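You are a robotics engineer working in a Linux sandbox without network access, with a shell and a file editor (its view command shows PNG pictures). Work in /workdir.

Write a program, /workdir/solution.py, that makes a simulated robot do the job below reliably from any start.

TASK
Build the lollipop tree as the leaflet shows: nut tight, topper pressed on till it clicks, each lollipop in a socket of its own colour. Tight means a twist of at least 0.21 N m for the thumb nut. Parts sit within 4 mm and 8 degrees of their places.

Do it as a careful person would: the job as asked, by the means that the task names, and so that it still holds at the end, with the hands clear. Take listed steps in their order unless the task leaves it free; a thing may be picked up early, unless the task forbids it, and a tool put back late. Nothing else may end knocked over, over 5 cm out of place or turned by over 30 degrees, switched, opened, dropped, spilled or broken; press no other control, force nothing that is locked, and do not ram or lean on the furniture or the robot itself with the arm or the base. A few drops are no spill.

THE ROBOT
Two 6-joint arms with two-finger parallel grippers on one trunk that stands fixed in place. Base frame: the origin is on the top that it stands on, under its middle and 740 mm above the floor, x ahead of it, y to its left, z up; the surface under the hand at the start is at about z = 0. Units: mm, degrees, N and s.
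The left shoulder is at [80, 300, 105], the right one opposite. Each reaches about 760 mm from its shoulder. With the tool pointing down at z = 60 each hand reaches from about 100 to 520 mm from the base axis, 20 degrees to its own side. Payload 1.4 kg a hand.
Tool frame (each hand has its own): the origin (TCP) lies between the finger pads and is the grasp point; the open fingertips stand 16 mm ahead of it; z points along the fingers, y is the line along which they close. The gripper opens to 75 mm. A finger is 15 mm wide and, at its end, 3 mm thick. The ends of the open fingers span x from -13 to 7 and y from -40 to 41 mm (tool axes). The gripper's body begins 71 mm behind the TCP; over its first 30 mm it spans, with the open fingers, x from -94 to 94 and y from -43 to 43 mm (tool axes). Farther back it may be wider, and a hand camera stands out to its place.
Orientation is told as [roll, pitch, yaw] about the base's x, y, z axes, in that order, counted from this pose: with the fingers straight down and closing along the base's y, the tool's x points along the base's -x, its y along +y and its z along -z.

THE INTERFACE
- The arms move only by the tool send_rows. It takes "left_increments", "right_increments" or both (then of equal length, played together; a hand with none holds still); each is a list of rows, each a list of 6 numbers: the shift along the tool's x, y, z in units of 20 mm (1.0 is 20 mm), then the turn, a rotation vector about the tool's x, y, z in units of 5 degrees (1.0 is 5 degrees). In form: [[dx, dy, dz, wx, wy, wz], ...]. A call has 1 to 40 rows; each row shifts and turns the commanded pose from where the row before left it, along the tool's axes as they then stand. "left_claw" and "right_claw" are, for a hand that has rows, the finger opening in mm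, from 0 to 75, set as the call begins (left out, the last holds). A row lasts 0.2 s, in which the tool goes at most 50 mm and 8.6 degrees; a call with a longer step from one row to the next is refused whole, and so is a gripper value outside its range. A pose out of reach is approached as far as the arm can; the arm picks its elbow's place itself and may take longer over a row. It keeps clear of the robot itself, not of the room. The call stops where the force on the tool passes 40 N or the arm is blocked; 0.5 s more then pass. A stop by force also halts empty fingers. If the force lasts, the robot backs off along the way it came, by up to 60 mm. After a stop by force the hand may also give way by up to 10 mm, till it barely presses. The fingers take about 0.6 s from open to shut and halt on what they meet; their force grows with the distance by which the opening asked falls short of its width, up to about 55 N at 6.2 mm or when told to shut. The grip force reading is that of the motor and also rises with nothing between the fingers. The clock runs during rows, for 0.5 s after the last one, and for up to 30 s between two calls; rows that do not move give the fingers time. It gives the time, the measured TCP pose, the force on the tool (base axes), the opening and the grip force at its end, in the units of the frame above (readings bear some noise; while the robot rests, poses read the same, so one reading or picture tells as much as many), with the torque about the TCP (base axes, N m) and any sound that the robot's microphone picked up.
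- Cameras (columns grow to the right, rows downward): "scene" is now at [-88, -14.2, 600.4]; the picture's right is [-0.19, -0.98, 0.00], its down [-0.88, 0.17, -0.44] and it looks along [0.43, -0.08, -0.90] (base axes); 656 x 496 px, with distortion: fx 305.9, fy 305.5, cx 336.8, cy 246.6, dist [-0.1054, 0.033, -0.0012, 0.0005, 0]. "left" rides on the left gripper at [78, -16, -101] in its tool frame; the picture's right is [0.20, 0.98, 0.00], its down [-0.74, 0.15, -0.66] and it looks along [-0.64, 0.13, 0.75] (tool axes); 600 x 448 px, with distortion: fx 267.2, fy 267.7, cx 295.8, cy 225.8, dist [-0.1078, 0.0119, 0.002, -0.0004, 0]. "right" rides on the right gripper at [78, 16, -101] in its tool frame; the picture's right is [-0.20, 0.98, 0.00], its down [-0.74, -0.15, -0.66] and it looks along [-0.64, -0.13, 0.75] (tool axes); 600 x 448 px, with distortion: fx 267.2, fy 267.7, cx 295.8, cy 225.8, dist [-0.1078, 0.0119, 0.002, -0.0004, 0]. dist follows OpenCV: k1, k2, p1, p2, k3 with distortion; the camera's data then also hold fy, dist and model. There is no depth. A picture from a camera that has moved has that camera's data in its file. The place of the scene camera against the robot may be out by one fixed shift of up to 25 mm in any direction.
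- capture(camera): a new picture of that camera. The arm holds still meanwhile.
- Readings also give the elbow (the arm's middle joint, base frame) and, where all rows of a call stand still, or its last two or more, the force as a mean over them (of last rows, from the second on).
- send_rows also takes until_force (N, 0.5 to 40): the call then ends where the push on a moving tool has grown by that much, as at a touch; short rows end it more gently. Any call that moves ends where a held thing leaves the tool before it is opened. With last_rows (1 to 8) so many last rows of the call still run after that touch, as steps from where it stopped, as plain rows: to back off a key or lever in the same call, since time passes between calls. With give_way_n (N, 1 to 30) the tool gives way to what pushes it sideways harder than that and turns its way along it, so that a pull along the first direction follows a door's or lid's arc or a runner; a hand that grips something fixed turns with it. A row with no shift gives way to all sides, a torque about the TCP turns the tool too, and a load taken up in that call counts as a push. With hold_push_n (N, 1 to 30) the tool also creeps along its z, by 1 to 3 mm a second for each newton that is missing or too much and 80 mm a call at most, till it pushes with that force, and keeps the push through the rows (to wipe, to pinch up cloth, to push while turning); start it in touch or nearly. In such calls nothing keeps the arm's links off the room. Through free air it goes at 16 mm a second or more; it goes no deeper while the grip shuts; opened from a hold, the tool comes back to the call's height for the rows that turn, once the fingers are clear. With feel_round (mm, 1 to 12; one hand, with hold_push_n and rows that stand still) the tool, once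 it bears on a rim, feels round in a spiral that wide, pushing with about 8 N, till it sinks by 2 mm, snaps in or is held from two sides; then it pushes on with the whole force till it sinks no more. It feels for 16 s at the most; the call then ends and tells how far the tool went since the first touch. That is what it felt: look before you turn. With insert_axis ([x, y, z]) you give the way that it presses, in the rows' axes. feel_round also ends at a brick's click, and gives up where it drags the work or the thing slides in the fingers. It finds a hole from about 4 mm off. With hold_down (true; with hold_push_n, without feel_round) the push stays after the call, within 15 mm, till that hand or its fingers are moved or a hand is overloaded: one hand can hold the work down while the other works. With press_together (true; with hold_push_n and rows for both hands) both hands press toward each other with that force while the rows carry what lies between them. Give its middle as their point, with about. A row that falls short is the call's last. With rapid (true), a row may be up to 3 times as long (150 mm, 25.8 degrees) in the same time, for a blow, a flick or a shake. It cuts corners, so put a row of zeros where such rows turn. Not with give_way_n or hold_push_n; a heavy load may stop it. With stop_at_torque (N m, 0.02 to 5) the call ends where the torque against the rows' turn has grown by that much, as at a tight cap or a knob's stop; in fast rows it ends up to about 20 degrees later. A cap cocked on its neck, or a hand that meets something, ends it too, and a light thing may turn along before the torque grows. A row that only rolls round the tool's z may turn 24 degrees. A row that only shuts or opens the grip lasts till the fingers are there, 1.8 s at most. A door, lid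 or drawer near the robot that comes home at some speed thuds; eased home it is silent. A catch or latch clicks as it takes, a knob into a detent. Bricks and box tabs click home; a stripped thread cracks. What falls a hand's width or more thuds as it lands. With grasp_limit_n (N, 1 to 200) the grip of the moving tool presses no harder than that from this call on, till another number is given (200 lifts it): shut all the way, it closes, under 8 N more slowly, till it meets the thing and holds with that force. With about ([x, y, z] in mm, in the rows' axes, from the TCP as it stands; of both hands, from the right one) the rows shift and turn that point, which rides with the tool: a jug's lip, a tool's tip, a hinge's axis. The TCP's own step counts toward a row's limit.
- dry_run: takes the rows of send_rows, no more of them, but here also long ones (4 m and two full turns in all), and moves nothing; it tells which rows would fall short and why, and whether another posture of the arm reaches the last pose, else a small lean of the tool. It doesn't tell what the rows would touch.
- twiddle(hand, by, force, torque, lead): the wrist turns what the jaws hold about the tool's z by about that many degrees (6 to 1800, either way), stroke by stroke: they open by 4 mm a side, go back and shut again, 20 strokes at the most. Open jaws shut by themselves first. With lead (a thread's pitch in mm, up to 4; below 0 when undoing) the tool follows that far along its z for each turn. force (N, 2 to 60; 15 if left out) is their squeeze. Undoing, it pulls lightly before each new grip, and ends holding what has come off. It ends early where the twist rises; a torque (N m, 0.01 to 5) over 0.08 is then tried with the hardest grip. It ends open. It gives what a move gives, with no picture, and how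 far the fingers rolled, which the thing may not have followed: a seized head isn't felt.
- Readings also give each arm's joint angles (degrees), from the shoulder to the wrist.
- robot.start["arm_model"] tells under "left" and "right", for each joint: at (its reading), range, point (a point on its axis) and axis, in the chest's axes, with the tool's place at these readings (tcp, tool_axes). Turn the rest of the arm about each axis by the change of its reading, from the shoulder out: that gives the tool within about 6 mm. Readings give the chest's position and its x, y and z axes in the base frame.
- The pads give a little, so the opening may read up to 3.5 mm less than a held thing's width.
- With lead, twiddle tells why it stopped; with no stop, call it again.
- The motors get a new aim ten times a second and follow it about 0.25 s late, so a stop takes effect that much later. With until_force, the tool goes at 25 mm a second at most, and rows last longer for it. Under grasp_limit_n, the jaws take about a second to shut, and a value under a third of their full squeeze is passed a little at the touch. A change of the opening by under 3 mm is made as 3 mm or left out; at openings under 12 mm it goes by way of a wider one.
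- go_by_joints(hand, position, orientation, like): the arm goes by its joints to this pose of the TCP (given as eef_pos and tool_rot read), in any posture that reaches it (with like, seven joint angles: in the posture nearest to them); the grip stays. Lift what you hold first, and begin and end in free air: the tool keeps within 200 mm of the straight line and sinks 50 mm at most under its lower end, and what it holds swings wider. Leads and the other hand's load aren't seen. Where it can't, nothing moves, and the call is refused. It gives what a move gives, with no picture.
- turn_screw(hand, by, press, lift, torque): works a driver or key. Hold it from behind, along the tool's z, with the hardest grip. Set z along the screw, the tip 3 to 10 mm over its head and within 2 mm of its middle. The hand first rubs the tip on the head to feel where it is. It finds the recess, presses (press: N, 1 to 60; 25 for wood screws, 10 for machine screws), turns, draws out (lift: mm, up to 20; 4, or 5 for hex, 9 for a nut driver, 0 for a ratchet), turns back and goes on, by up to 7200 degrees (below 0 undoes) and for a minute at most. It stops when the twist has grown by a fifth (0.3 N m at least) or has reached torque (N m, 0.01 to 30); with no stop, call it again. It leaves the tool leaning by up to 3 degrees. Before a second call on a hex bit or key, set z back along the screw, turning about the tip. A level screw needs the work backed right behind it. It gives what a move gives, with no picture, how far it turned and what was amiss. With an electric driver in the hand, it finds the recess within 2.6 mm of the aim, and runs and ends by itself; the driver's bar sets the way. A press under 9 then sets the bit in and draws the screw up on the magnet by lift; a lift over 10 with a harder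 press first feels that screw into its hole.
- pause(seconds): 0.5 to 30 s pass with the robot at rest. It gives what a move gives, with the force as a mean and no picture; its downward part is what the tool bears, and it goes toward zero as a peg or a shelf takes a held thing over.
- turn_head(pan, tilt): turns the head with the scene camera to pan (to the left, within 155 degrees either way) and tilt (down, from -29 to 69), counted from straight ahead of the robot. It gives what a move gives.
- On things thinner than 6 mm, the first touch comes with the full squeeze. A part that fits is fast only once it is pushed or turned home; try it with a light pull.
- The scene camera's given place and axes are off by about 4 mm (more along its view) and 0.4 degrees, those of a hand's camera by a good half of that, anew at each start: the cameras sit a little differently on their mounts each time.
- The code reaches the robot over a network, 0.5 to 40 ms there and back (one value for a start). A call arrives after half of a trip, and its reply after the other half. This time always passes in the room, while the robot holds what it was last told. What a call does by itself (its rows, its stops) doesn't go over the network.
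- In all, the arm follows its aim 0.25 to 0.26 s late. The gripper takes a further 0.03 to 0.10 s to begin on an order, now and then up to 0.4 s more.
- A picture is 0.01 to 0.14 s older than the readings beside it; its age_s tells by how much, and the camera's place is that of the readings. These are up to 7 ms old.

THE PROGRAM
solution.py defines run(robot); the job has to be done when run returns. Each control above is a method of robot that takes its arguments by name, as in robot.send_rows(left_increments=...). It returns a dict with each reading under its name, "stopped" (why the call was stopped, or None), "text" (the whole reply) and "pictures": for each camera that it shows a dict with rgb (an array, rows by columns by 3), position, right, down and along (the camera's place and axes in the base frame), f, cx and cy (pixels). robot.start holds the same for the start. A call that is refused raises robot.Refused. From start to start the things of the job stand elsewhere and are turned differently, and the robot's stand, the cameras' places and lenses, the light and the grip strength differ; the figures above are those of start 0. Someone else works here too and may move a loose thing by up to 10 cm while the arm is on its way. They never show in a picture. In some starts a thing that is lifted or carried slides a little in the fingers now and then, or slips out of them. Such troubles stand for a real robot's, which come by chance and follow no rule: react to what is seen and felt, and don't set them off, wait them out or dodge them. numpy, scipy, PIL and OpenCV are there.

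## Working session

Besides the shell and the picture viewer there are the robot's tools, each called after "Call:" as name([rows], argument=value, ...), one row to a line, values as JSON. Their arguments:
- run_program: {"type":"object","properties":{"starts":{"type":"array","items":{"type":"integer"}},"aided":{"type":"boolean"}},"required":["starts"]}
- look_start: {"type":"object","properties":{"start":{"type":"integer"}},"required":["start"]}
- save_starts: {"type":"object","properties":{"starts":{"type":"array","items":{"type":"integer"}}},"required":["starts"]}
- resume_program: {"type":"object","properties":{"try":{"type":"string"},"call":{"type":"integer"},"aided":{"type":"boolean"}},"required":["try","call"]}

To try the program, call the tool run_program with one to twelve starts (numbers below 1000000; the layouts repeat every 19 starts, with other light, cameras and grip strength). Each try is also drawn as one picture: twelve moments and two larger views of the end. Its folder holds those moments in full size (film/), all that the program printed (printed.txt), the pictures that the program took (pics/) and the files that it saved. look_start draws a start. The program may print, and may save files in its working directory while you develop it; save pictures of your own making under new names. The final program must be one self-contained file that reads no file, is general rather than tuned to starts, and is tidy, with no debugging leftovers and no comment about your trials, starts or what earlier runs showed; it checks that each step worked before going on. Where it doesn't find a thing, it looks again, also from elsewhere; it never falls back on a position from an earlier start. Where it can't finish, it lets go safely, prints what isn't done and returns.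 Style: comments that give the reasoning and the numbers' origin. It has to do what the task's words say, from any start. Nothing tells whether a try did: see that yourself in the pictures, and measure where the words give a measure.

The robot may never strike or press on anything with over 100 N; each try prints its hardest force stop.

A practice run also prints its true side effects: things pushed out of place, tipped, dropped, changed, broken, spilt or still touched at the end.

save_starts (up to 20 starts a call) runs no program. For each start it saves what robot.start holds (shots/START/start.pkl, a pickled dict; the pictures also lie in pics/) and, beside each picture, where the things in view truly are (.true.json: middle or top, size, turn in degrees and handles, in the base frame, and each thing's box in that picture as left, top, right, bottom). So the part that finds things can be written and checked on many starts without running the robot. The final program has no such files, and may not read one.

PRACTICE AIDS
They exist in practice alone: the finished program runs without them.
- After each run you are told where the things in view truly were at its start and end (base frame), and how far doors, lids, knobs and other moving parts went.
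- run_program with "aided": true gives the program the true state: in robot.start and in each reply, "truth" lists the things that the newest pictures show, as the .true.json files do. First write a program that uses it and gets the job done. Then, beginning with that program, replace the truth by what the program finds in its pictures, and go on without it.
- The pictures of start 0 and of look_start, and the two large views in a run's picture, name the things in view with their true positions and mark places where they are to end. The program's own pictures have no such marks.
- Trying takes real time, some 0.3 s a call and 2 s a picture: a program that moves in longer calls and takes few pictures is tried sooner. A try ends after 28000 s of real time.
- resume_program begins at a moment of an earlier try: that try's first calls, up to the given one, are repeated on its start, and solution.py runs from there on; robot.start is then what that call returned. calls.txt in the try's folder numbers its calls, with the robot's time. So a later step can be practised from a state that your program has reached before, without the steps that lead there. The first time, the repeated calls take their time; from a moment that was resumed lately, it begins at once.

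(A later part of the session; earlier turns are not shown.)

```bash
cd /workdir; ls; ls dev src runs | head -100; wc -l src/*.py
```

```text
dev
pics
runs
shots
solution.py
src
start0
dev:
build.sh
calls.py
det.py
dims.py
e1.py
e2.py
e3.py
e4.py
exp_survey.py
hook.py
lib.py
mock.py
mont.py
old
resume.txt

runs:
002_start0
003_start0
003_start19
004_start3
005_start3
006_start0
006_start1
006_start10
006_start11
006_start2
006_start3
006_start4
006_start5
006_start6
006_start7
006_start8
006_start9
007_start0
007_start1
008_start1
009_start1
010_start0
011_start1
012_start1
013_start1

src:
00_head.py
10_geometry.py
20_shapes.py
30_arm.py
40_camera.py
50_parts.py
60_fitting.py
65_finding.py
68_calibration.py
70_workplace.py
75_planning.py
80_handling.py
85_building.py
   11 src/00_head.py
  190 src/10_geometry.py
  150 src/20_shapes.py
  227 src/30_arm.py
  112 src/40_camera.py
   74 src/50_parts.py
  159 src/60_fitting.py
  226 src/65_finding.py
  138 src/68_calibration.py
  199 src/70_workplace.py
  101 src/75_planning.py
  209 src/80_handling.py
   27 src/85_building.py
 1823 total
```

View /tmp/a.png

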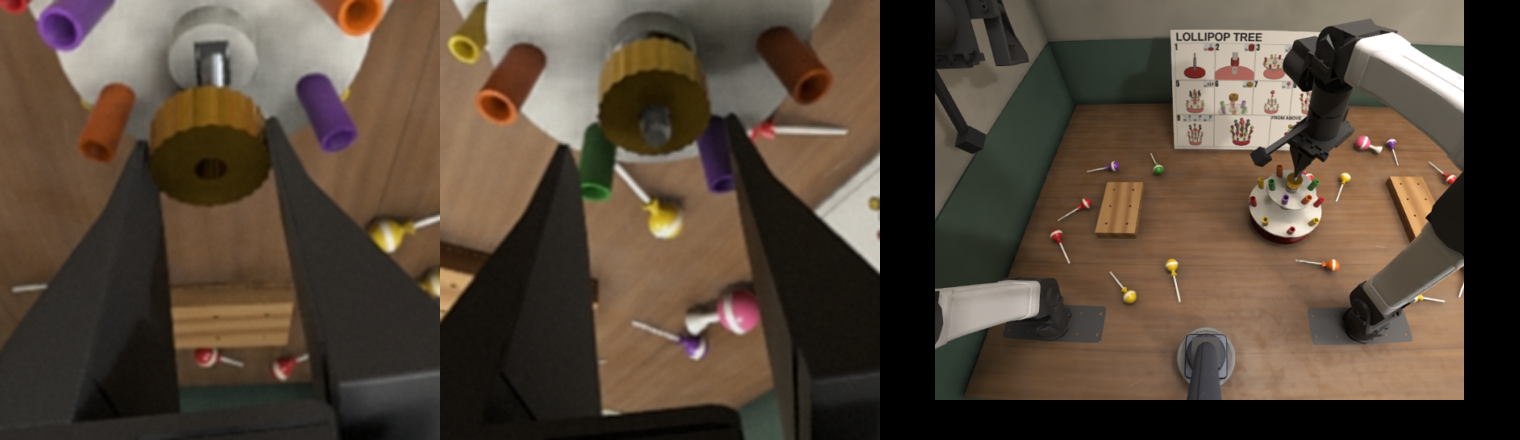

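```bash
cd /workdir; cat src/00_head.py src/10_geometry.py src/20_shapes.py
```

```text
"""Builds the lollipop tree."""

from itertools import combinations, product

import cv2
import numpy as np
from scipy import ndimage
from scipy.sparse import csr_matrix
from scipy.spatial.transform import Rotation

cv2.setNumThreads(1)


# ----------------------------------------------------------------------------------------------
# Geometry
# ----------------------------------------------------------------------------------------------

X, Y, Z = np.eye(3)


def unit(v):
    v = np.asarray(v, float)
    return v / np.maximum(np.linalg.norm(v, axis=-1, keepdims=True), 1e-12)


def norm(v):
    return np.linalg.norm(v, axis=-1)


def angle(a, b):
    return np.degrees(np.arccos(np.clip(np.sum(unit(a) * unit(b), -1), -1, 1)))


def heading(degrees):
    """Level unit vectors at these angles from the base's x."""
    a = np.radians(degrees)
    return np.stack([np.cos(a), np.sin(a), np.zeros_like(a)], -1)


def bearing(v):
    return np.degrees(np.arctan2(v[..., 1], v[..., 0]))


def square_to(axis):
    """Two unit vectors that make a right-handed frame with this axis."""
    u = unit(np.cross(Y if abs(axis[1]) < 0.9 else Z, axis))
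    return u, np.cross(axis, u)


def turn(axis, degrees):
    """Poses (4 x 4) that turn about axis 0, 1 or 2; an array of angles gives an array of poses."""
    a = np.radians(np.asarray(degrees, float))
    i, j = (axis + 1) % 3, (axis + 2) % 3
    T = np.zeros(a.shape + (4, 4))
    T[..., axis, axis] = T[..., 3, 3] = 1
    T[..., i, i] = T[..., j, j] = np.cos(a)
    T[..., j, i] = np.sin(a)
    T[..., i, j] = -T[..., j, i]
    return T


def shift(p):
    p = np.asarray(p, float)
    T = np.broadcast_to(np.eye(4), p.shape[:-1] + (4, 4)).copy()
    T[..., :3, 3] = p
    return T


def frame(origin, z, x_like):
    """Poses with this origin and z, whose x lies as near to x_like as it can."""
    z = unit(z)
    y = unit(np.cross(z, x_like))
    origin, y, z = np.broadcast_arrays(np.asarray(origin, float), y, z)
    T = shift(origin)
    T[..., :3, :3] = np.stack([np.cross(y, z), y, z], -1)
    return T


def inverse(T):
    out = T.copy()
    out[..., :3, :3] = np.swapaxes(T[..., :3, :3], -1, -2)
    out[..., :3, 3] = -np.einsum("...ji,...j->...i", T[..., :3, :3], T[..., :3, 3])
    return out


def carry(T, points):
    """Points (n x 3) given in the frames T, in the frame that T is given in."""
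    return np.asarray(points, float) @ np.swapaxes(T[..., :3, :3], -1, -2) + T[..., None, :3, 3]


def pose_of(step):
    """A shift (mm) and a rotation vector (degrees) as a pose."""
    T = shift(step[:3])
    T[:3, :3] = Rotation.from_rotvec(step[3:], degrees=True).as_matrix()
    return T


def mounted_about(T, step):
    """A pose shifted along the base's axes and turned about them, through its own origin."""
    return shift(T[:3, 3]) @ pose_of(step) @ shift(-T[:3, 3]) @ T


def step_of(T):
    return np.r_[T[:3, 3], Rotation.from_matrix(T[:3, :3]).as_rotvec(degrees=True)]


def between(A, B, mm=10.0, degrees=4.0):
    """Poses on the straight way from A (left out) to B, no farther apart than told."""
    step = step_of(inverse(A) @ B)
    n = max(1, int(np.ceil(max(norm(step[:3]) / mm, norm(step[3:]) / degrees))))
    return np.array([A @ pose_of(step * (i + 1) / n) for i in range(n)])


def least_squares(residuals, x, steps=8):
    """Gauss-Newton with numerical slopes; gives the solution and its covariance."""
    x = np.array(x, float)
    for _ in range(steps):
        r = residuals(x)
        J = np.stack([(residuals(x + d) - r) / 1e-3 for d in np.eye(len(x)) * 1e-3], 1)
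        covariance = np.linalg.inv(J.T @ J + 1e-9 * np.eye(len(x)))
        change = covariance @ (J.T @ r)
        x -= change
        if np.abs(change).max() < 3e-3:
            break
    return x, covariance


# ----------------------------------------------------------------------------------------------
# Kinematics
# ----------------------------------------------------------------------------------------------

# The six joints in right-handed angles: base yaw, shoulder, elbow, wrist pitch, wrist swing, roll.
# Axes, offsets and ranges are those of robot.start["arm_model"]; side is +1 left, -1 right.
JOINT_AXES = (2, 1, 1, 1, 0, 2)
LINKS = ((20, 0, 105), (0, 0, 264), (-60, 0, 245), (0, 0, 74.1), (0, 0, 0), (44, 0, 166.3))
JOINT_LOW = np.array([-148.0, -88, 2, -88, -88, -118])
JOINT_HIGH = np.array([148.0, 118, 175, 88, 88, 118])
TOOL_DOWN = np.diag([-1.0, 1, -1, 1])

# Weight (N) at the middle of each link from the upper arm on, as usual for an arm of this size.
# Under it the gears bend (degrees per N m) and take up their play (degrees) unseen by the motors;
# both were fitted to hand camera pictures over the whole workspace.
LINK_WEIGHTS = (0, 14, 10, 4.4, 3.9, 6.9)
GEAR_BEND = np.array([0, 0.04, 0.08, 0.18, 0.2, 0])
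GEAR_PLAY = np.array([0, 0, 0, 0.13, 0.13, 0.08])
YAW_PLAY = 0.1


def arm_foot(side):
    return np.array([60.0, 300 * side, 0])


def chain(q, side):
    """The frames of the six joints and of the tool, for any array of joint angles."""
    q = np.asarray(q, float)
    T, frames = shift(arm_foot(side)), []
    for k, (axis, link) in enumerate(zip(JOINT_AXES, LINKS)):
        T = T @ turn(axis, q[..., k])
        frames.append(T)
        T = T @ shift(link)
    return frames + [T]


def forward(q, side):
    return chain(q, side)[-1]


def backward(T, side):
    """Joint angles (elbow up) for any array of tool poses; NaN where the arm is too short."""
    wrist = (T @ shift(-np.array(LINKS[5])))[..., :3, 3] - arm_foot(side)
    yaw = bearing(wrist)
    M = turn(2, -yaw) @ T
    lean = np.degrees(np.arctan2(M[..., 0, 2], M[..., 2, 2])) % 360
    swing = -np.degrees(np.arcsin(np.clip(M[..., 1, 2], -1, 1)))
    roll = bearing((turn(0, -swing) @ turn(1, -lean) @ M)[..., :3, 0])
    out = norm(wrist[..., :2]) - LINKS[0][0] - LINKS[3][2] * np.sin(np.radians(lean))
    up = wrist[..., 2] - LINKS[0][2] - LINKS[3][2] * np.cos(np.radians(lean))
    upper, fore = LINKS[1][2], norm(LINKS[2])
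    with np.errstate(invalid="ignore"):
        bend = np.arccos((out**2 + up**2 - upper**2 - fore**2) / (2 * upper * fore))
    shoulder = np.degrees(np.arctan2(out, up) - np.arctan2(fore * np.sin(bend), upper + fore * np.cos(bend)))
    elbow = np.degrees(bend + np.arctan2(-LINKS[2][0], LINKS[2][2]))
    return np.stack([yaw, shoulder, elbow, lean - shoulder - elbow, swing, roll], -1)


def sag(q, side):
    """How far the links hang off the motors' angles under their own weight."""
    frames = chain(q, side)
    places = [F[..., :3, 3] for F in frames]
    middles = [(a + b) / 2 for a, b in zip(places[:5], places[1:6])]
    middles.append((frames[5] @ shift([5, 0, 80]))[..., :3, 3])
    torque = np.stack([
        sum(np.sum(np.cross(middles[k] - places[j], -Z) * frames[j][..., :3, axis], -1) * LINK_WEIGHTS[k]
            for k in range(j, 6)) for j, axis in enumerate(JOINT_AXES)], -1) / 1000
    return GEAR_BEND * torque + GEAR_PLAY * np.tanh(torque / 0.03)


def read_pose(reply, name):
    """The tool's pose as the motors tell it."""
    roll, pitch, yaw = reply[name + "_tool_rot"]
    return shift(reply[name + "_eef_pos"]) @ turn(2, yaw) @ turn(1, pitch) @ turn(0, roll) @ TOOL_DOWN


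# ----------------------------------------------------------------------------------------------
# Shapes, for keeping clear of things and for knowing them in pictures
# ----------------------------------------------------------------------------------------------

class Solid:
    """A box with rounded upright edges (radius) and a rounded skin (skin), given by its middle.

    That one form covers blocks, rods and balls, and with a radius that grows by flare toward its
    top, cones. corners are points whose hull is the shape.
    """

    def __init__(self, pose, half, radius, skin, colour, corners=None, flare=0.0):
        self.pose, self.half, self.radius, self.skin = pose, np.array(half, float), radius, skin
        self.colour, self.corners, self.flare = colour, corners, flare
        self.extent = self.half + skin + (radius + abs(flare)) * (X + Y)

    def distance(self, points):
        """From points in the thing's frame; below zero inside."""
        local = (points - self.pose[:3, 3]) @ self.pose[:3, :3]
        x, y, z = np.moveaxis(np.abs(local) - self.half, -1, 0)
        out = np.hypot(np.maximum(x, 0), np.maximum(y, 0)) + np.minimum(np.maximum(x, y), 0) - self.radius
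        if self.flare:
            out = out - self.flare * np.clip(local[..., 2] / self.half[2], -1, 1)
        return np.hypot(np.maximum(out, 0), np.maximum(z, 0)) + np.minimum(np.maximum(out, z), 0) - self.skin


def ring(radius, z, n=48):
    return heading(np.arange(n) * 360 / n) * radius + Z * z


def ball(middle, radius, colour=None):
    return Solid(shift(middle), (0, 0, 0), 0, radius, colour)


def rod(a, b, radius, colour=None, radius_b=None):
    """A cylinder from a to b, or with radius_b a cone."""
    a, b = np.array(a, float), np.array(b, float)
    radius_b, half = radius_b or radius, norm(b - a) / 2
    pose = frame((a + b) / 2, b - a, square_to(unit(b - a))[0])
    corners = carry(pose, np.r_[ring(radius, -half), ring(radius_b, half)])
    return Solid(pose, (0, 0, half), (radius + radius_b) / 2, 0, colour, corners, (radius_b - radius) / 2)


def block(pose, size, colour=None):
    half = np.array(size) / 2
    return Solid(pose, half, 0, 0, colour, carry(pose, half * list(product((-1, 1), repeat=3))))


class Thing:
    """Solids that move together. kind says what it is; pose is None while its place isn't known."""

    def __init__(self, kind, solids, pose=None, colour=None, name=None):
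        self.kind, self.solids, self.pose, self.colour, self.name = kind, solids, pose, colour, name or kind

    @property
    def place(self):
        return self.pose[:3, 3]

    @property
    def axis(self):
        return self.pose[:3, 2]

    def at(self, pose):
        return Thing(self.kind, self.solids, pose, self.colour, self.name)

    def distance(self, points):
        local = (points - self.place) @ self.pose[:3, :3]
        return np.min([solid.distance(local) for solid in self.solids], 0)

    def bounds(self):
        poses = self.pose @ np.array([solid.pose for solid in self.solids])
        reach = np.einsum("nij,nj->ni", np.abs(poses[:, :3, :3]), [solid.extent for solid in self.solids])
        return (poses[:, :3, 3] - reach).min(0), (poses[:, :3, 3] + reach).max(0)


class Obstacles:
    """Things to keep clear of."""

    FAR = 25.0  # gaps wider than this aren't told apart

    def __init__(self, things):
        self.things = [(thing, *thing.bounds()) for thing in things]

    def gap(self, middles, radii):
        """The least gap to any thing, for each of n sets of balls (n x m x 3)."""
        least = np.full(len(middles), self.FAR)
        if not len(middles):
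            return least
        reach = np.broadcast_to(radii, middles.shape[:2])
        low = (middles - reach[..., None]).min(0) - self.FAR
        high = (middles + reach[..., None]).max(0) + self.FAR
        for thing, a, b in self.things:
            columns = np.flatnonzero(((low < b) & (high > a)).all(1))
            if len(columns):
                p, r = middles[:, columns], reach[:, columns]
                near = np.nonzero(np.maximum(a - p, p - b).max(-1) < r + self.FAR)
                np.minimum.at(least, near[0], thing.distance(p[near]) - r[near])
        return least

    def hide(self, eyes, point):
        """For each eye, whether something stands between it and the point."""
        way = np.r_[np.arange(0.01, 0.4, 0.015), np.arange(0.4, 0.95, 0.04)]
        return self.gap(point + (eyes - point)[:, None] * way[:, None], 0.0) < 2


# The hand in its tool frame, traced from pictures of it. A finger is a wedge: at each z it reaches
# from the x given here to x = 6.5, with this thickness.
FINGER = ((15.5, -5, 2.5), (8, -9.5, 4.5), (0, -15, 6), (-9, -21, 8), (-20, -31, 11), (-33, -42, 16),
          (-48, -66, 21), (-62, -94, 24))


def hand_balls(opening, side):
    """Balls (x, y, z, radius) that cover the hand."""
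    balls = []
    for z, x, thick in FINGER:
        r = thick / 2
        row = np.linspace(x + r, 6.5 - r, 2 + int((6.5 - x) / max(7, 1.4 * thick)))
        balls += [(x, s * (opening / 2 + r), min(z, 15.5 - r), r) for x in row for s in (-1, 1)]
    balls += [(x, y, -82, 14) for x in (-82, -57, -32, -6) for y in (-28, 0, 28)]  # body
    balls += [(-44, 0, z, 31) for z in (-112, -140, -170)]  # motors
    balls += [(76, -16 * side, -100, 17)] + [(x, -0.15 * x * side, -110, 10) for x in (0, 25, 50)]  # camera
    return np.array(balls, float)


# Balls on the links, by the joint frame that they ride in: upper arm, elbow and forearm, wrist.
LINK_BALLS = ((1, [(0, 0, 150, 48), (0, 0, 205, 50), (0, 0, 264, 56)]),
              (2, [(-60, 0, z, 42) for z in (25, 80, 135, 190, 245)]),
              (3, [(0, 0, 30, 42), (0, 0, 74, 42)]))


def arm_balls(q, side, hand):
    """Middles (n x m x 3) and radii of the balls on the links and of these balls on the tool."""
    frames = chain(q, side)
    groups = [(frames[k], np.array(balls, float)) for k, balls in LINK_BALLS] + [(frames[6], hand)]
    return (np.concatenate([carry(F, balls[:, :3]) for F, balls in groups], -2),
            np.concatenate([balls[:, 3] for _, balls in groups]))


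def trunk(feet, pad):
    """The mast with the head, and each arm's plate and first joint.

    The controller keeps the hands about 12 mm off their hulls; pad allows for that.
    """
    mast = [rod(0 * Z, 50 * Z, 53 + pad / 2), rod(50 * Z, 90 * Z, 38 + pad / 2), rod(50 * Z, 560 * Z, 22 + pad),
            ball((-40, 0, 590), 100)]
    pedestal = [block(np.eye(4), np.array([74, length, 2 * height]) + 2 * pad) for length, height in ((202, 10), (140, 35))]
    pedestal.append(rod(0 * Z, 140 * Z, 58 + pad))
    return [Thing("trunk", mast, np.eye(4))] + [Thing("trunk", pedestal, shift(foot)) for foot in feet]
```

```bash
cd /workdir; cat src/30_arm.py src/40_camera.py src/50_parts.py
```

```text
# ----------------------------------------------------------------------------------------------
# Moving an arm
# ----------------------------------------------------------------------------------------------

class Trouble(Exception):
    """A step can't go on as it is."""


# About how far the hand goes (mm) for one degree of each joint.
LEVERS = np.array([8.0, 8, 7, 4.5, 3.5, 2.2])


def spare(q):
    """Degrees left before the nearest joint limit; -99 where there is no such posture.

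    The swing stays 10 degrees further from its end, and the wrist 90 mm off the base's axis: near
    either, two joints do the same and the controller might pick another posture than the one meant.
    """
    left = np.minimum(q - JOINT_LOW, JOINT_HIGH - q) - [0, 0, 0, 0, 10, 0]
    out = chain(q * [0, 1, 1, 1, 1, 1], 1)[4][..., 0, 3] - arm_foot(1)[0]
    return np.where(out > 90, left.min(-1), -99.0)


class Arm:
    """One arm. Poses are true ones; joint angles q are those that the motors read."""

    def __init__(self, robot, name):
        self.robot, self.name, self.side = robot, name, 1 if name == "left" else -1
        self.correct(np.zeros(17))
        self.doubt = 0.07  # error per mm of reach: 4 degrees, until the errors are known
        self.yaw_way = 0.0
        self.load = None  # the thing held, posed in the tool frame
        self.q = backward(read_pose(robot.start, name), self.side)
        self.note(robot.start)
        self.aim = self.read

    def correct(self, errors):
        """Takes the truth less what is given: for the joints, the camera's pose, the foot's place and lean."""
        self.zeros, self.mount = errors[:6], errors[6:12]
        self.stand = shift(arm_foot(self.side)) @ pose_of(np.r_[errors[12:], 0]) @ shift(-arm_foot(self.side))
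        self.foot = arm_foot(self.side) + errors[12:15] * [1, 1, 0]

    def note(self, reply):
        self.reply, self.read = reply, read_pose(reply, self.name)
        q = backward(self.read, self.side)
        if abs(q[0] - self.q[0]) > 0.2:
            self.yaw_way = np.sign(q[0] - self.q[0])
        self.q, self.opening = q, reply[self.name + "_opening"]
        self.force = np.array(reply[self.name + "_wrist_force"])

    def hang(self, q):
        """What sag and the base joint's play add to the read angles."""
        return sag(q, self.side) - [YAW_PLAY * self.yaw_way, 0, 0, 0, 0, 0]

    def tool(self, q):
        return self.stand @ forward(q + self.zeros + self.hang(q), self.side)

    @property
    def pose(self):
        return self.tool(self.q)

    def joints(self, poses):
        q = backward(inverse(self.stand) @ poses, self.side) - self.zeros
        return q - self.hang(q)

    def balls(self, q, hand):
        middles, radii = arm_balls(q + self.zeros + self.hang(q), self.side, hand)
        return carry(self.stand, middles), radii + self.doubt * norm(middles - self.foot)

    def as_thing(self):
        middles, radii = self.balls(self.q, hand_balls(self.opening, self.side))
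        kept = []
        for middle, radius in zip(middles, np.maximum(radii, 25)):
            if all(norm(middle - other) > 25 for other, _ in kept):
                kept.append((middle, radius + 8))
        return Thing("arm", [ball(*one) for one in kept], np.eye(4))

    def play(self, aims, claw=None, **options):
        """Sends the commanded pose through these aims; tells why it was stopped, if it was."""
        for first in range(0, len(aims), 40):
            part = np.array(aims[first:first + 40])
            steps = inverse(np.concatenate([self.aim[None], part[:-1]])) @ part
            call = {self.name + "_increments": [(step_of(s) / [20, 20, 20, 5, 5, 5]).tolist() for s in steps]}
            if claw is not None:
                call[self.name + "_claw"] = float(np.clip(claw, 0, 75))
            self.note(self.robot.send_rows(**call, **options))
            self.aim = part[-1]
            steered = {"give_way_n", "hold_push_n"} & set(options)
            if self.reply["stopped"] or steered or "out of reach" in self.reply["text"]:
                self.aim = self.read  # the robot has set the commanded pose itself
            if self.load and self.opening < width_of(self.load) - 6:  # the pads give 3.5 mm at the most
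                lost, self.load = self.load, None
                raise Trouble(f"the {lost.name} slipped out of the fingers")
            if self.reply["stopped"]:
                return self.reply["stopped"]
        return None

    def claw(self, opening, **options):
        return self.play([self.aim] * 2, opening, **options)

    def sweep(self, stations, speed=1.0):
        """Goes through these joint angles, easing in and out at each so that no corner is cut."""
        aims, a = [], backward(self.aim, self.side)
        for b in stations:
            way = forward(a + (b - a) * np.linspace(0, 1, 101)[:, None], self.side)
            turned = np.degrees(norm(Rotation.from_matrix((inverse(way[:-1]) @ way[1:])[:, :3, :3]).as_rotvec()))
            # Full speed is 40 mm or 7.5 degrees a row, safely under the limits of 50 and 8.6.
            rows = np.r_[0, np.cumsum(np.maximum(norm(np.diff(way[:, :3, 3], axis=0)) / 40, turned / 7.5) + 1e-6)]
            n = int(np.ceil(rows[-1] / speed)) + 3
            pace = np.minimum(1, np.minimum(np.arange(n) + 1, n - np.arange(n)) / 4)
            share = np.interp(np.cumsum(pace) / pace.sum() * rows[-1], rows, np.linspace(0, 1, 101))
            aims += list(forward(a + (b - a) * share[:, None], self.side))
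            a = b
        stopped = self.play(aims + aims[-1:])
        if norm((self.aim - self.read)[:3, 3]) > 10:  # in free air the tool rests within 5 mm of its aim
            self.aim = self.read
        return stopped

    def line(self, pose, mm=12.0, keep_lag=False, **options):
        """Goes straight to a pose. With keep_lag the aim stays as far ahead of the tool as it is."""
        goal = forward(self.joints(pose), self.side)
        if keep_lag:
            goal = goal @ inverse(self.read) @ self.aim
        aims = between(self.aim, goal, mm, mm / 3) if np.isfinite(goal).all() else goal[None]
        if not spare(backward(aims, self.side)).min() > -1.5:
            raise Trouble("a straight move leaves the arm's reach")
        stopped = self.play(list(aims) + [goal], **options)
        if "out of reach" in self.reply["text"] and norm(self.pose[:3, 3] - pose[:3, 3]) > 4:
            raise Trouble("the arm can't get there")
        return stopped

    def settle(self, pose, point=(0, 0, 0), within=0.6, tries=4):
        """Takes up the joints' lag, till this point of the tool reads as where the pose puts it."""
        for _ in range(tries):
            off = norm(carry(pose, [point]) - carry(self.pose, [point]))[0]
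            if (off < within and norm(step_of(inverse(pose) @ self.pose)[3:]) < 1) or self.line(pose, 4, True):
                return


class Space:
    """Where an arm, with this opening and this load, is clear of the table and of these things."""

    TABLE_BONUS = 3.0  # the table's height is known better than any thing's place

    def __init__(self, arm, things, opening=None, load=None):
        self.arm, self.obstacles = arm, Obstacles(things)
        self.hand = hand_balls(arm.opening if opening is None else opening, arm.side)
        if load is not None:
            self.hand = np.r_[self.hand, load_balls(load)]
        self.rng = np.random.default_rng(0)

    def gap(self, q):
        if not len(q):
            return np.zeros(0)
        middles, radii = self.arm.balls(q, self.hand)
        table = (middles[..., 2] - radii).min(1) + self.TABLE_BONUS
        own = (norm(middles[:, 10::4, None] - middles[:, None, :3]) - radii[..., 10::4, None] - radii[..., None, :3])
        return np.min([self.obstacles.gap(middles, radii), table, own.min((1, 2)) + 15], 0)

    def way_gap(self, ways, wanted=True):
        """The least gap along each way (any array of lists of poses); -99 where the arm can't follow it.

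        Near a joint's limit, less of the gap is counted: there the tool can't be steered freely.
        """
        q = self.arm.joints(ways)
        left = spare(q).min(-1)
        gap, good = np.full(left.shape, -99.0), (left > 1.5) & wanted
        for step in np.moveaxis(q, -2, 0):
            gap[good] = np.minimum(np.where(gap[good] > -99, gap[good], 3 * left[good]), self.gap(step[good]))
            good = good & (gap > -3)
        return gap

    def route(self, goal, margin=14.0):
        """Stations from the present posture to the goal: straight, or by two random trees."""
        ends = np.array([np.clip(self.arm.q, JOINT_LOW, JOINT_HIGH), goal])
        end_gaps, end_spare = self.gap(ends), min(2.0, spare(ends).min() - 0.1)

        def free(a, b):
            q = a + (b - a) * np.linspace(0, 1, 2 + int(norm((b - a) * LEVERS) / 12))[:, None]
            # The ends may lie close to things; the margin grows from what they have.
            wanted = (end_gaps - 1 + 0.08 * norm((q[:, None] - ends) * LEVERS)).min(1)
            return (spare(q) >= end_spare).all() and (self.gap(q) >= np.minimum(margin, wanted)).all()

        if free(*ends):
            return [goal]
        trees = [[[ends[0]]], [[ends[1]]]]
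        for attempt in range(900):
            own, other = trees[attempt % 2], trees[1 - attempt % 2]
            toward = own[self.rng.integers(len(own))][-1] + self.rng.normal(size=6) / LEVERS * self.rng.choice([40, 100, 220])
            toward[1] -= self.rng.uniform(0, 15)  # a raised shoulder is clear of most things
            branch = min(own, key=lambda path: norm((path[-1] - toward) * LEVERS))
            if not free(branch[-1], toward):
                continue
            own.append(branch + [toward])
            nearest = min(other, key=lambda path: norm((path[-1] - toward) * LEVERS))
            if free(toward, nearest[-1]):
                path = (own[-1] + nearest[::-1])[::1 if own is trees[0] else -1]
                stations, i = [], 0
                while i < len(path) - 1:
                    i = next(j for j in range(len(path) - 1, i, -1) if j == i + 1 or free(path[i], path[j]))
                    stations.append(path[i])
                return stations
        raise Trouble("no clear way for the arm")

    def go(self, goal):
        # A held thing is carried at 60 % of the full speed, which keeps it from creeping in the pads.
        if self.arm.sweep(self.route(goal), 0.6 if self.arm.load else 1.0):
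            raise Trouble("the arm met something on its way")


def load_balls(load):
    """Balls (in the tool frame) that cover a held thing."""
    balls = []
    for solid in load.solids:
        length, r = solid.half[2], solid.extent[0]
        if solid.skin:
            local = [(0, 0, 0, r)]
        elif r < 8:
            local = [(0, 0, z, r) for z in np.linspace(r - length, length - r, 2 + int(length / 4))]
        else:
            local = [(*p, 2) for z in np.linspace(2 - length, length - 2, 1 + int(length / 4))
                     for p in ring(r - 2, z, 6 + int(r / 2))] + [(0, 0, 2 - length, 2)]
        local = np.array(local, float)
        balls.append(np.c_[carry(load.pose @ solid.pose, local[:, :3]), local[:, 3]])
    return np.concatenate(balls)


# ----------------------------------------------------------------------------------------------
# Cameras
# ----------------------------------------------------------------------------------------------

class Lens:
    """A camera's optics, with OpenCV's distortion. Points are in the camera's frame."""

    def __init__(self, picture):
        self.focus = np.array([picture["f"], picture["fy"]])
        self.middle = np.array([picture["cx"], picture["cy"]])
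        self.dist = np.array(picture["dist"], float)
        self.size = np.array(picture["rgb"].shape[1::-1])

    def pixels(self, points):
        depth = points[..., 2]
        x, y = points[..., 0] / np.maximum(depth, 1e-3), points[..., 1] / np.maximum(depth, 1e-3)
        k1, k2, p1, p2, _ = self.dist
        rr = x * x + y * y
        radial = 1 + (k1 + k2 * np.minimum(rr, 3)) * np.minimum(rr, 3)  # the formula folds back outside the picture
        bent = np.stack([x * radial + 2 * p1 * x * y + p2 * (rr + 2 * x * x),
                         y * radial + p1 * (rr + 2 * y * y) + 2 * p2 * x * y], -1)
        return np.where((depth > 1)[..., None], np.clip(bent * self.focus + self.middle, -9e3, 9e3), -9e3)

    def rays(self, pixels):
        flat = ((np.asarray(pixels, float) - self.middle) / self.focus).reshape(-1, 1, 2)
        flat = cv2.undistortPointsIter(flat, np.eye(3), self.dist, None, None, (cv2.TERM_CRITERIA_COUNT, 20, 0))
        return unit(np.c_[flat[:, 0], np.ones(len(flat))]).reshape(np.shape(pixels)[:-1] + (3,))


def sample(image, pixels, smooth=True):
    """The image's values at any array of pixels; zero outside it."""
    flat = pixels.reshape(-1, 2).astype(np.float32)
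    padded = np.r_[flat, np.zeros((-len(flat) % 1024 or 1024, 2), np.float32)].reshape(-1, 1024, 2)
    values = cv2.remap(image, padded, None, cv2.INTER_LINEAR if smooth else cv2.INTER_NEAREST)
    return values.reshape((-1,) + image.shape[2:])[:len(flat)].reshape(pixels.shape[:-1] + image.shape[2:])


def unhidden(lens, mount, opening, pad):
    """The part of a hand camera's picture that the hand itself leaves free."""
    fingers = [[(x, s * (opening / 2 + y), z) for z, back, thick in rows for x in (back, 6.5) for y in (0, thick)]
               for s in (-1, 1) for rows in zip(FINGER, FINGER[1:])]
    body = [(x, y, z) for x in (-94, -40, 8) for y in np.linspace(-52, 52, 5) for z in (-58, -95)]
    hidden = np.zeros(lens.size[::-1], np.uint8)
    for piece in fingers + [body]:
        cv2.fillConvexPoly(hidden, cv2.convexHull(lens.pixels(carry(inverse(mount), piece)).round().astype(np.int32)), 1)
    return 1 - cv2.dilate(hidden, cv2.getStructuringElement(cv2.MORPH_ELLIPSE, (2 * pad + 1,) * 2))


class View:
    """A picture and where its camera stood. Its owner is an arm or the head."""

    def __init__(self, picture, owner):
        self.rgb, self.lens, self.owner = picture["rgb"], Lens(picture), owner
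        self.given = frame(picture["position"], picture["along"], picture["right"])
        self.on_hand = isinstance(owner, Arm)
        if self.on_hand:
            self.q, self.opening = owner.q + owner.hang(owner.q), owner.opening
            self.given = inverse(owner.read) @ self.given
        self.correct()

    def correct(self):
        """Places the camera by what is known of its errors by now."""
        self.pose = self.mount = mounted(self.given, self.owner.mount)
        self.free = np.ones(self.rgb.shape[:2], np.uint8)
        if self.on_hand:
            self.tool = self.owner.stand @ forward(self.q + self.owner.zeros, self.owner.side)
            self.pose = self.tool @ self.mount
            # 5 mm of unknown mount move the fingers' image by 14 px.
            self.free = unhidden(self.lens, self.mount, self.opening, 16 if self.owner.doubt else 3)
        self.free[:2] = self.free[-2:] = self.free[:, :2] = self.free[:, -2:] = 0

    @property
    def eye(self):
        return self.pose[:3, 3]

    def pixels(self, points):
        return self.lens.pixels((points - self.eye) @ self.pose[:3, :3])

    def rays(self, pixels):
        return self.lens.rays(pixels) @ self.pose[:3, :3].T

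    def scale(self, point):
        """Pixels to the millimetre at a point."""
        return self.lens.focus[0] / norm(point - self.eye)

    def sees(self, points):
        return sample(self.free, self.pixels(np.asarray(points, float)), False) > 0

    def colours(self, points):
        return sample(self.rgb, self.pixels(points)).astype(np.float32)


class Head:
    """The head with the scene camera."""

    def __init__(self, robot):
        self.robot, self.mount = robot, np.zeros(6)

    def look(self, pan):
        self.robot.turn_head(pan=float(pan), tilt=55)  # at this tilt the table's whole depth is in the picture
        return View(self.robot.capture(camera="scene")["pictures"]["scene"], self)


def snap(arm):
    arm.last_view = View(arm.robot.capture(camera=arm.name)["pictures"][arm.name], arm)
    return arm.last_view


def mounted(given, error):
    return shift(error[:3]) @ given @ pose_of(np.r_[0, 0, 0, error[3:]])


# ----------------------------------------------------------------------------------------------
# The kit. Sizes (mm) were measured in calibrated pictures of the parts.
# ----------------------------------------------------------------------------------------------

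STALKED = ("lollipop", "topper")
HEIGHTS = {"base": 22, "short sleeve": 22, "large tier": 15.5, "long sleeve": 45.5, "small tier": 15.5, "nut": 13}
CHAMFER, SHOULDER, STUD_TOP = 112, 119.5, 150.5  # heights on the post
SOCKET_DEPTH = 25


def lollipop(colour):
    """Head, twist of the wrapper, stick. Its origin is the head's middle; z runs down the stick."""
    solids = [ball((0, 0, 0), 12.6, colour), rod(12 * Z, 22.3 * Z, 2.5, colour, 5.3), rod(22.3 * Z, 77.2 * Z, 1.9, "white")]
    return Thing("lollipop", solids, colour=colour, name=colour + " lollipop")


def topper():
    """Ball, stem and foot, with axes like a lollipop's."""
    solids = [ball((0, 0, 0), 19.5, "pink"), rod(19 * Z, 36 * Z, 4.8, "white"), rod(36 * Z, 41 * Z, 4.8, "white", 8),
              rod(41 * Z, 52.3 * Z, 8, "white", 12.6)]
    return Thing("topper", solids, colour="pink")


def sleeve(kind):
    return Thing(kind, [rod(0 * Z, HEIGHTS[kind] * Z, 14, "red")], colour="red")


def nut():
    return Thing("nut", [rod(0 * Z, HEIGHTS["nut"] * Z, 15.9, "brass")], colour="brass")


def tier(kind):
    """Hub, disc and sockets, which lean out by 16 degrees. The hole's long side lies along x."""
    radius, colours = (82, ("red", "yellow") * 4) if kind == "large tier" else (52, ("green", "purple", "orange") * 2)
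    solids = [rod(3.5 * Z, HEIGHTS[kind] * Z, 13.5), rod(0 * Z, 3.5 * Z, radius, "white")]
    for k, colour in enumerate(colours):
        place = turn(2, 360 * k / len(colours)) @ shift((radius - 12, 0, 3.5)) @ turn(1, 16)
        solids.append(rod(*carry(place, [0 * Z, SOCKET_DEPTH * Z]), 5.9, colour))
    return Thing(kind, solids, colour="white")


def base():
    """Disc, its rise, the post (which mirrors the disc, so has no outline), its chamfer and the stud."""
    chamfer = block(shift(Z * (CHAMFER + SHOULDER) / 2), (16, 10, SHOULDER - CHAMFER), "steel")
    chamfer.corners[chamfer.corners[:, 2] > CHAMFER + 1, 0] *= 9 / 16
    solids = [rod(0 * Z, 11 * Z, 74.6, "red"), rod(11 * Z, HEIGHTS["base"] * Z, 70, None, 14),
              block(shift(Z * CHAMFER / 2), (16, 10, CHAMFER)), chamfer, rod(SHOULDER * Z, STUD_TOP * Z, 3.9)]
    return Thing("base", solids, colour="red")


def rack(length):
    return Thing("rack", [block(shift(12.5 * Z), (length, 90, 25), "pine")], colour="pine", name=f"{length} mm rack")


def leaflet():
    """The sheet, from its lower edge, and the wedge behind it."""
    solids = [block(turn(1, 22.4) @ shift((2, 0, 146)), (4, 420, 292), "white"), block(shift((90, 0, 60)), (80, 420, 120))]
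    return Thing("leaflet", solids, colour="white")


def length_of(thing):
    """From the ball's middle to the other end."""
    return thing.solids[-1].pose[2, 3] + thing.solids[-1].half[2]


def middle_of(thing):
    """The middle of the solid by which it is taken."""
    return (thing.pose @ thing.solids[0].pose)[:3, 3]


def width_of(thing):
    return 2 * thing.solids[0].extent[0]
```

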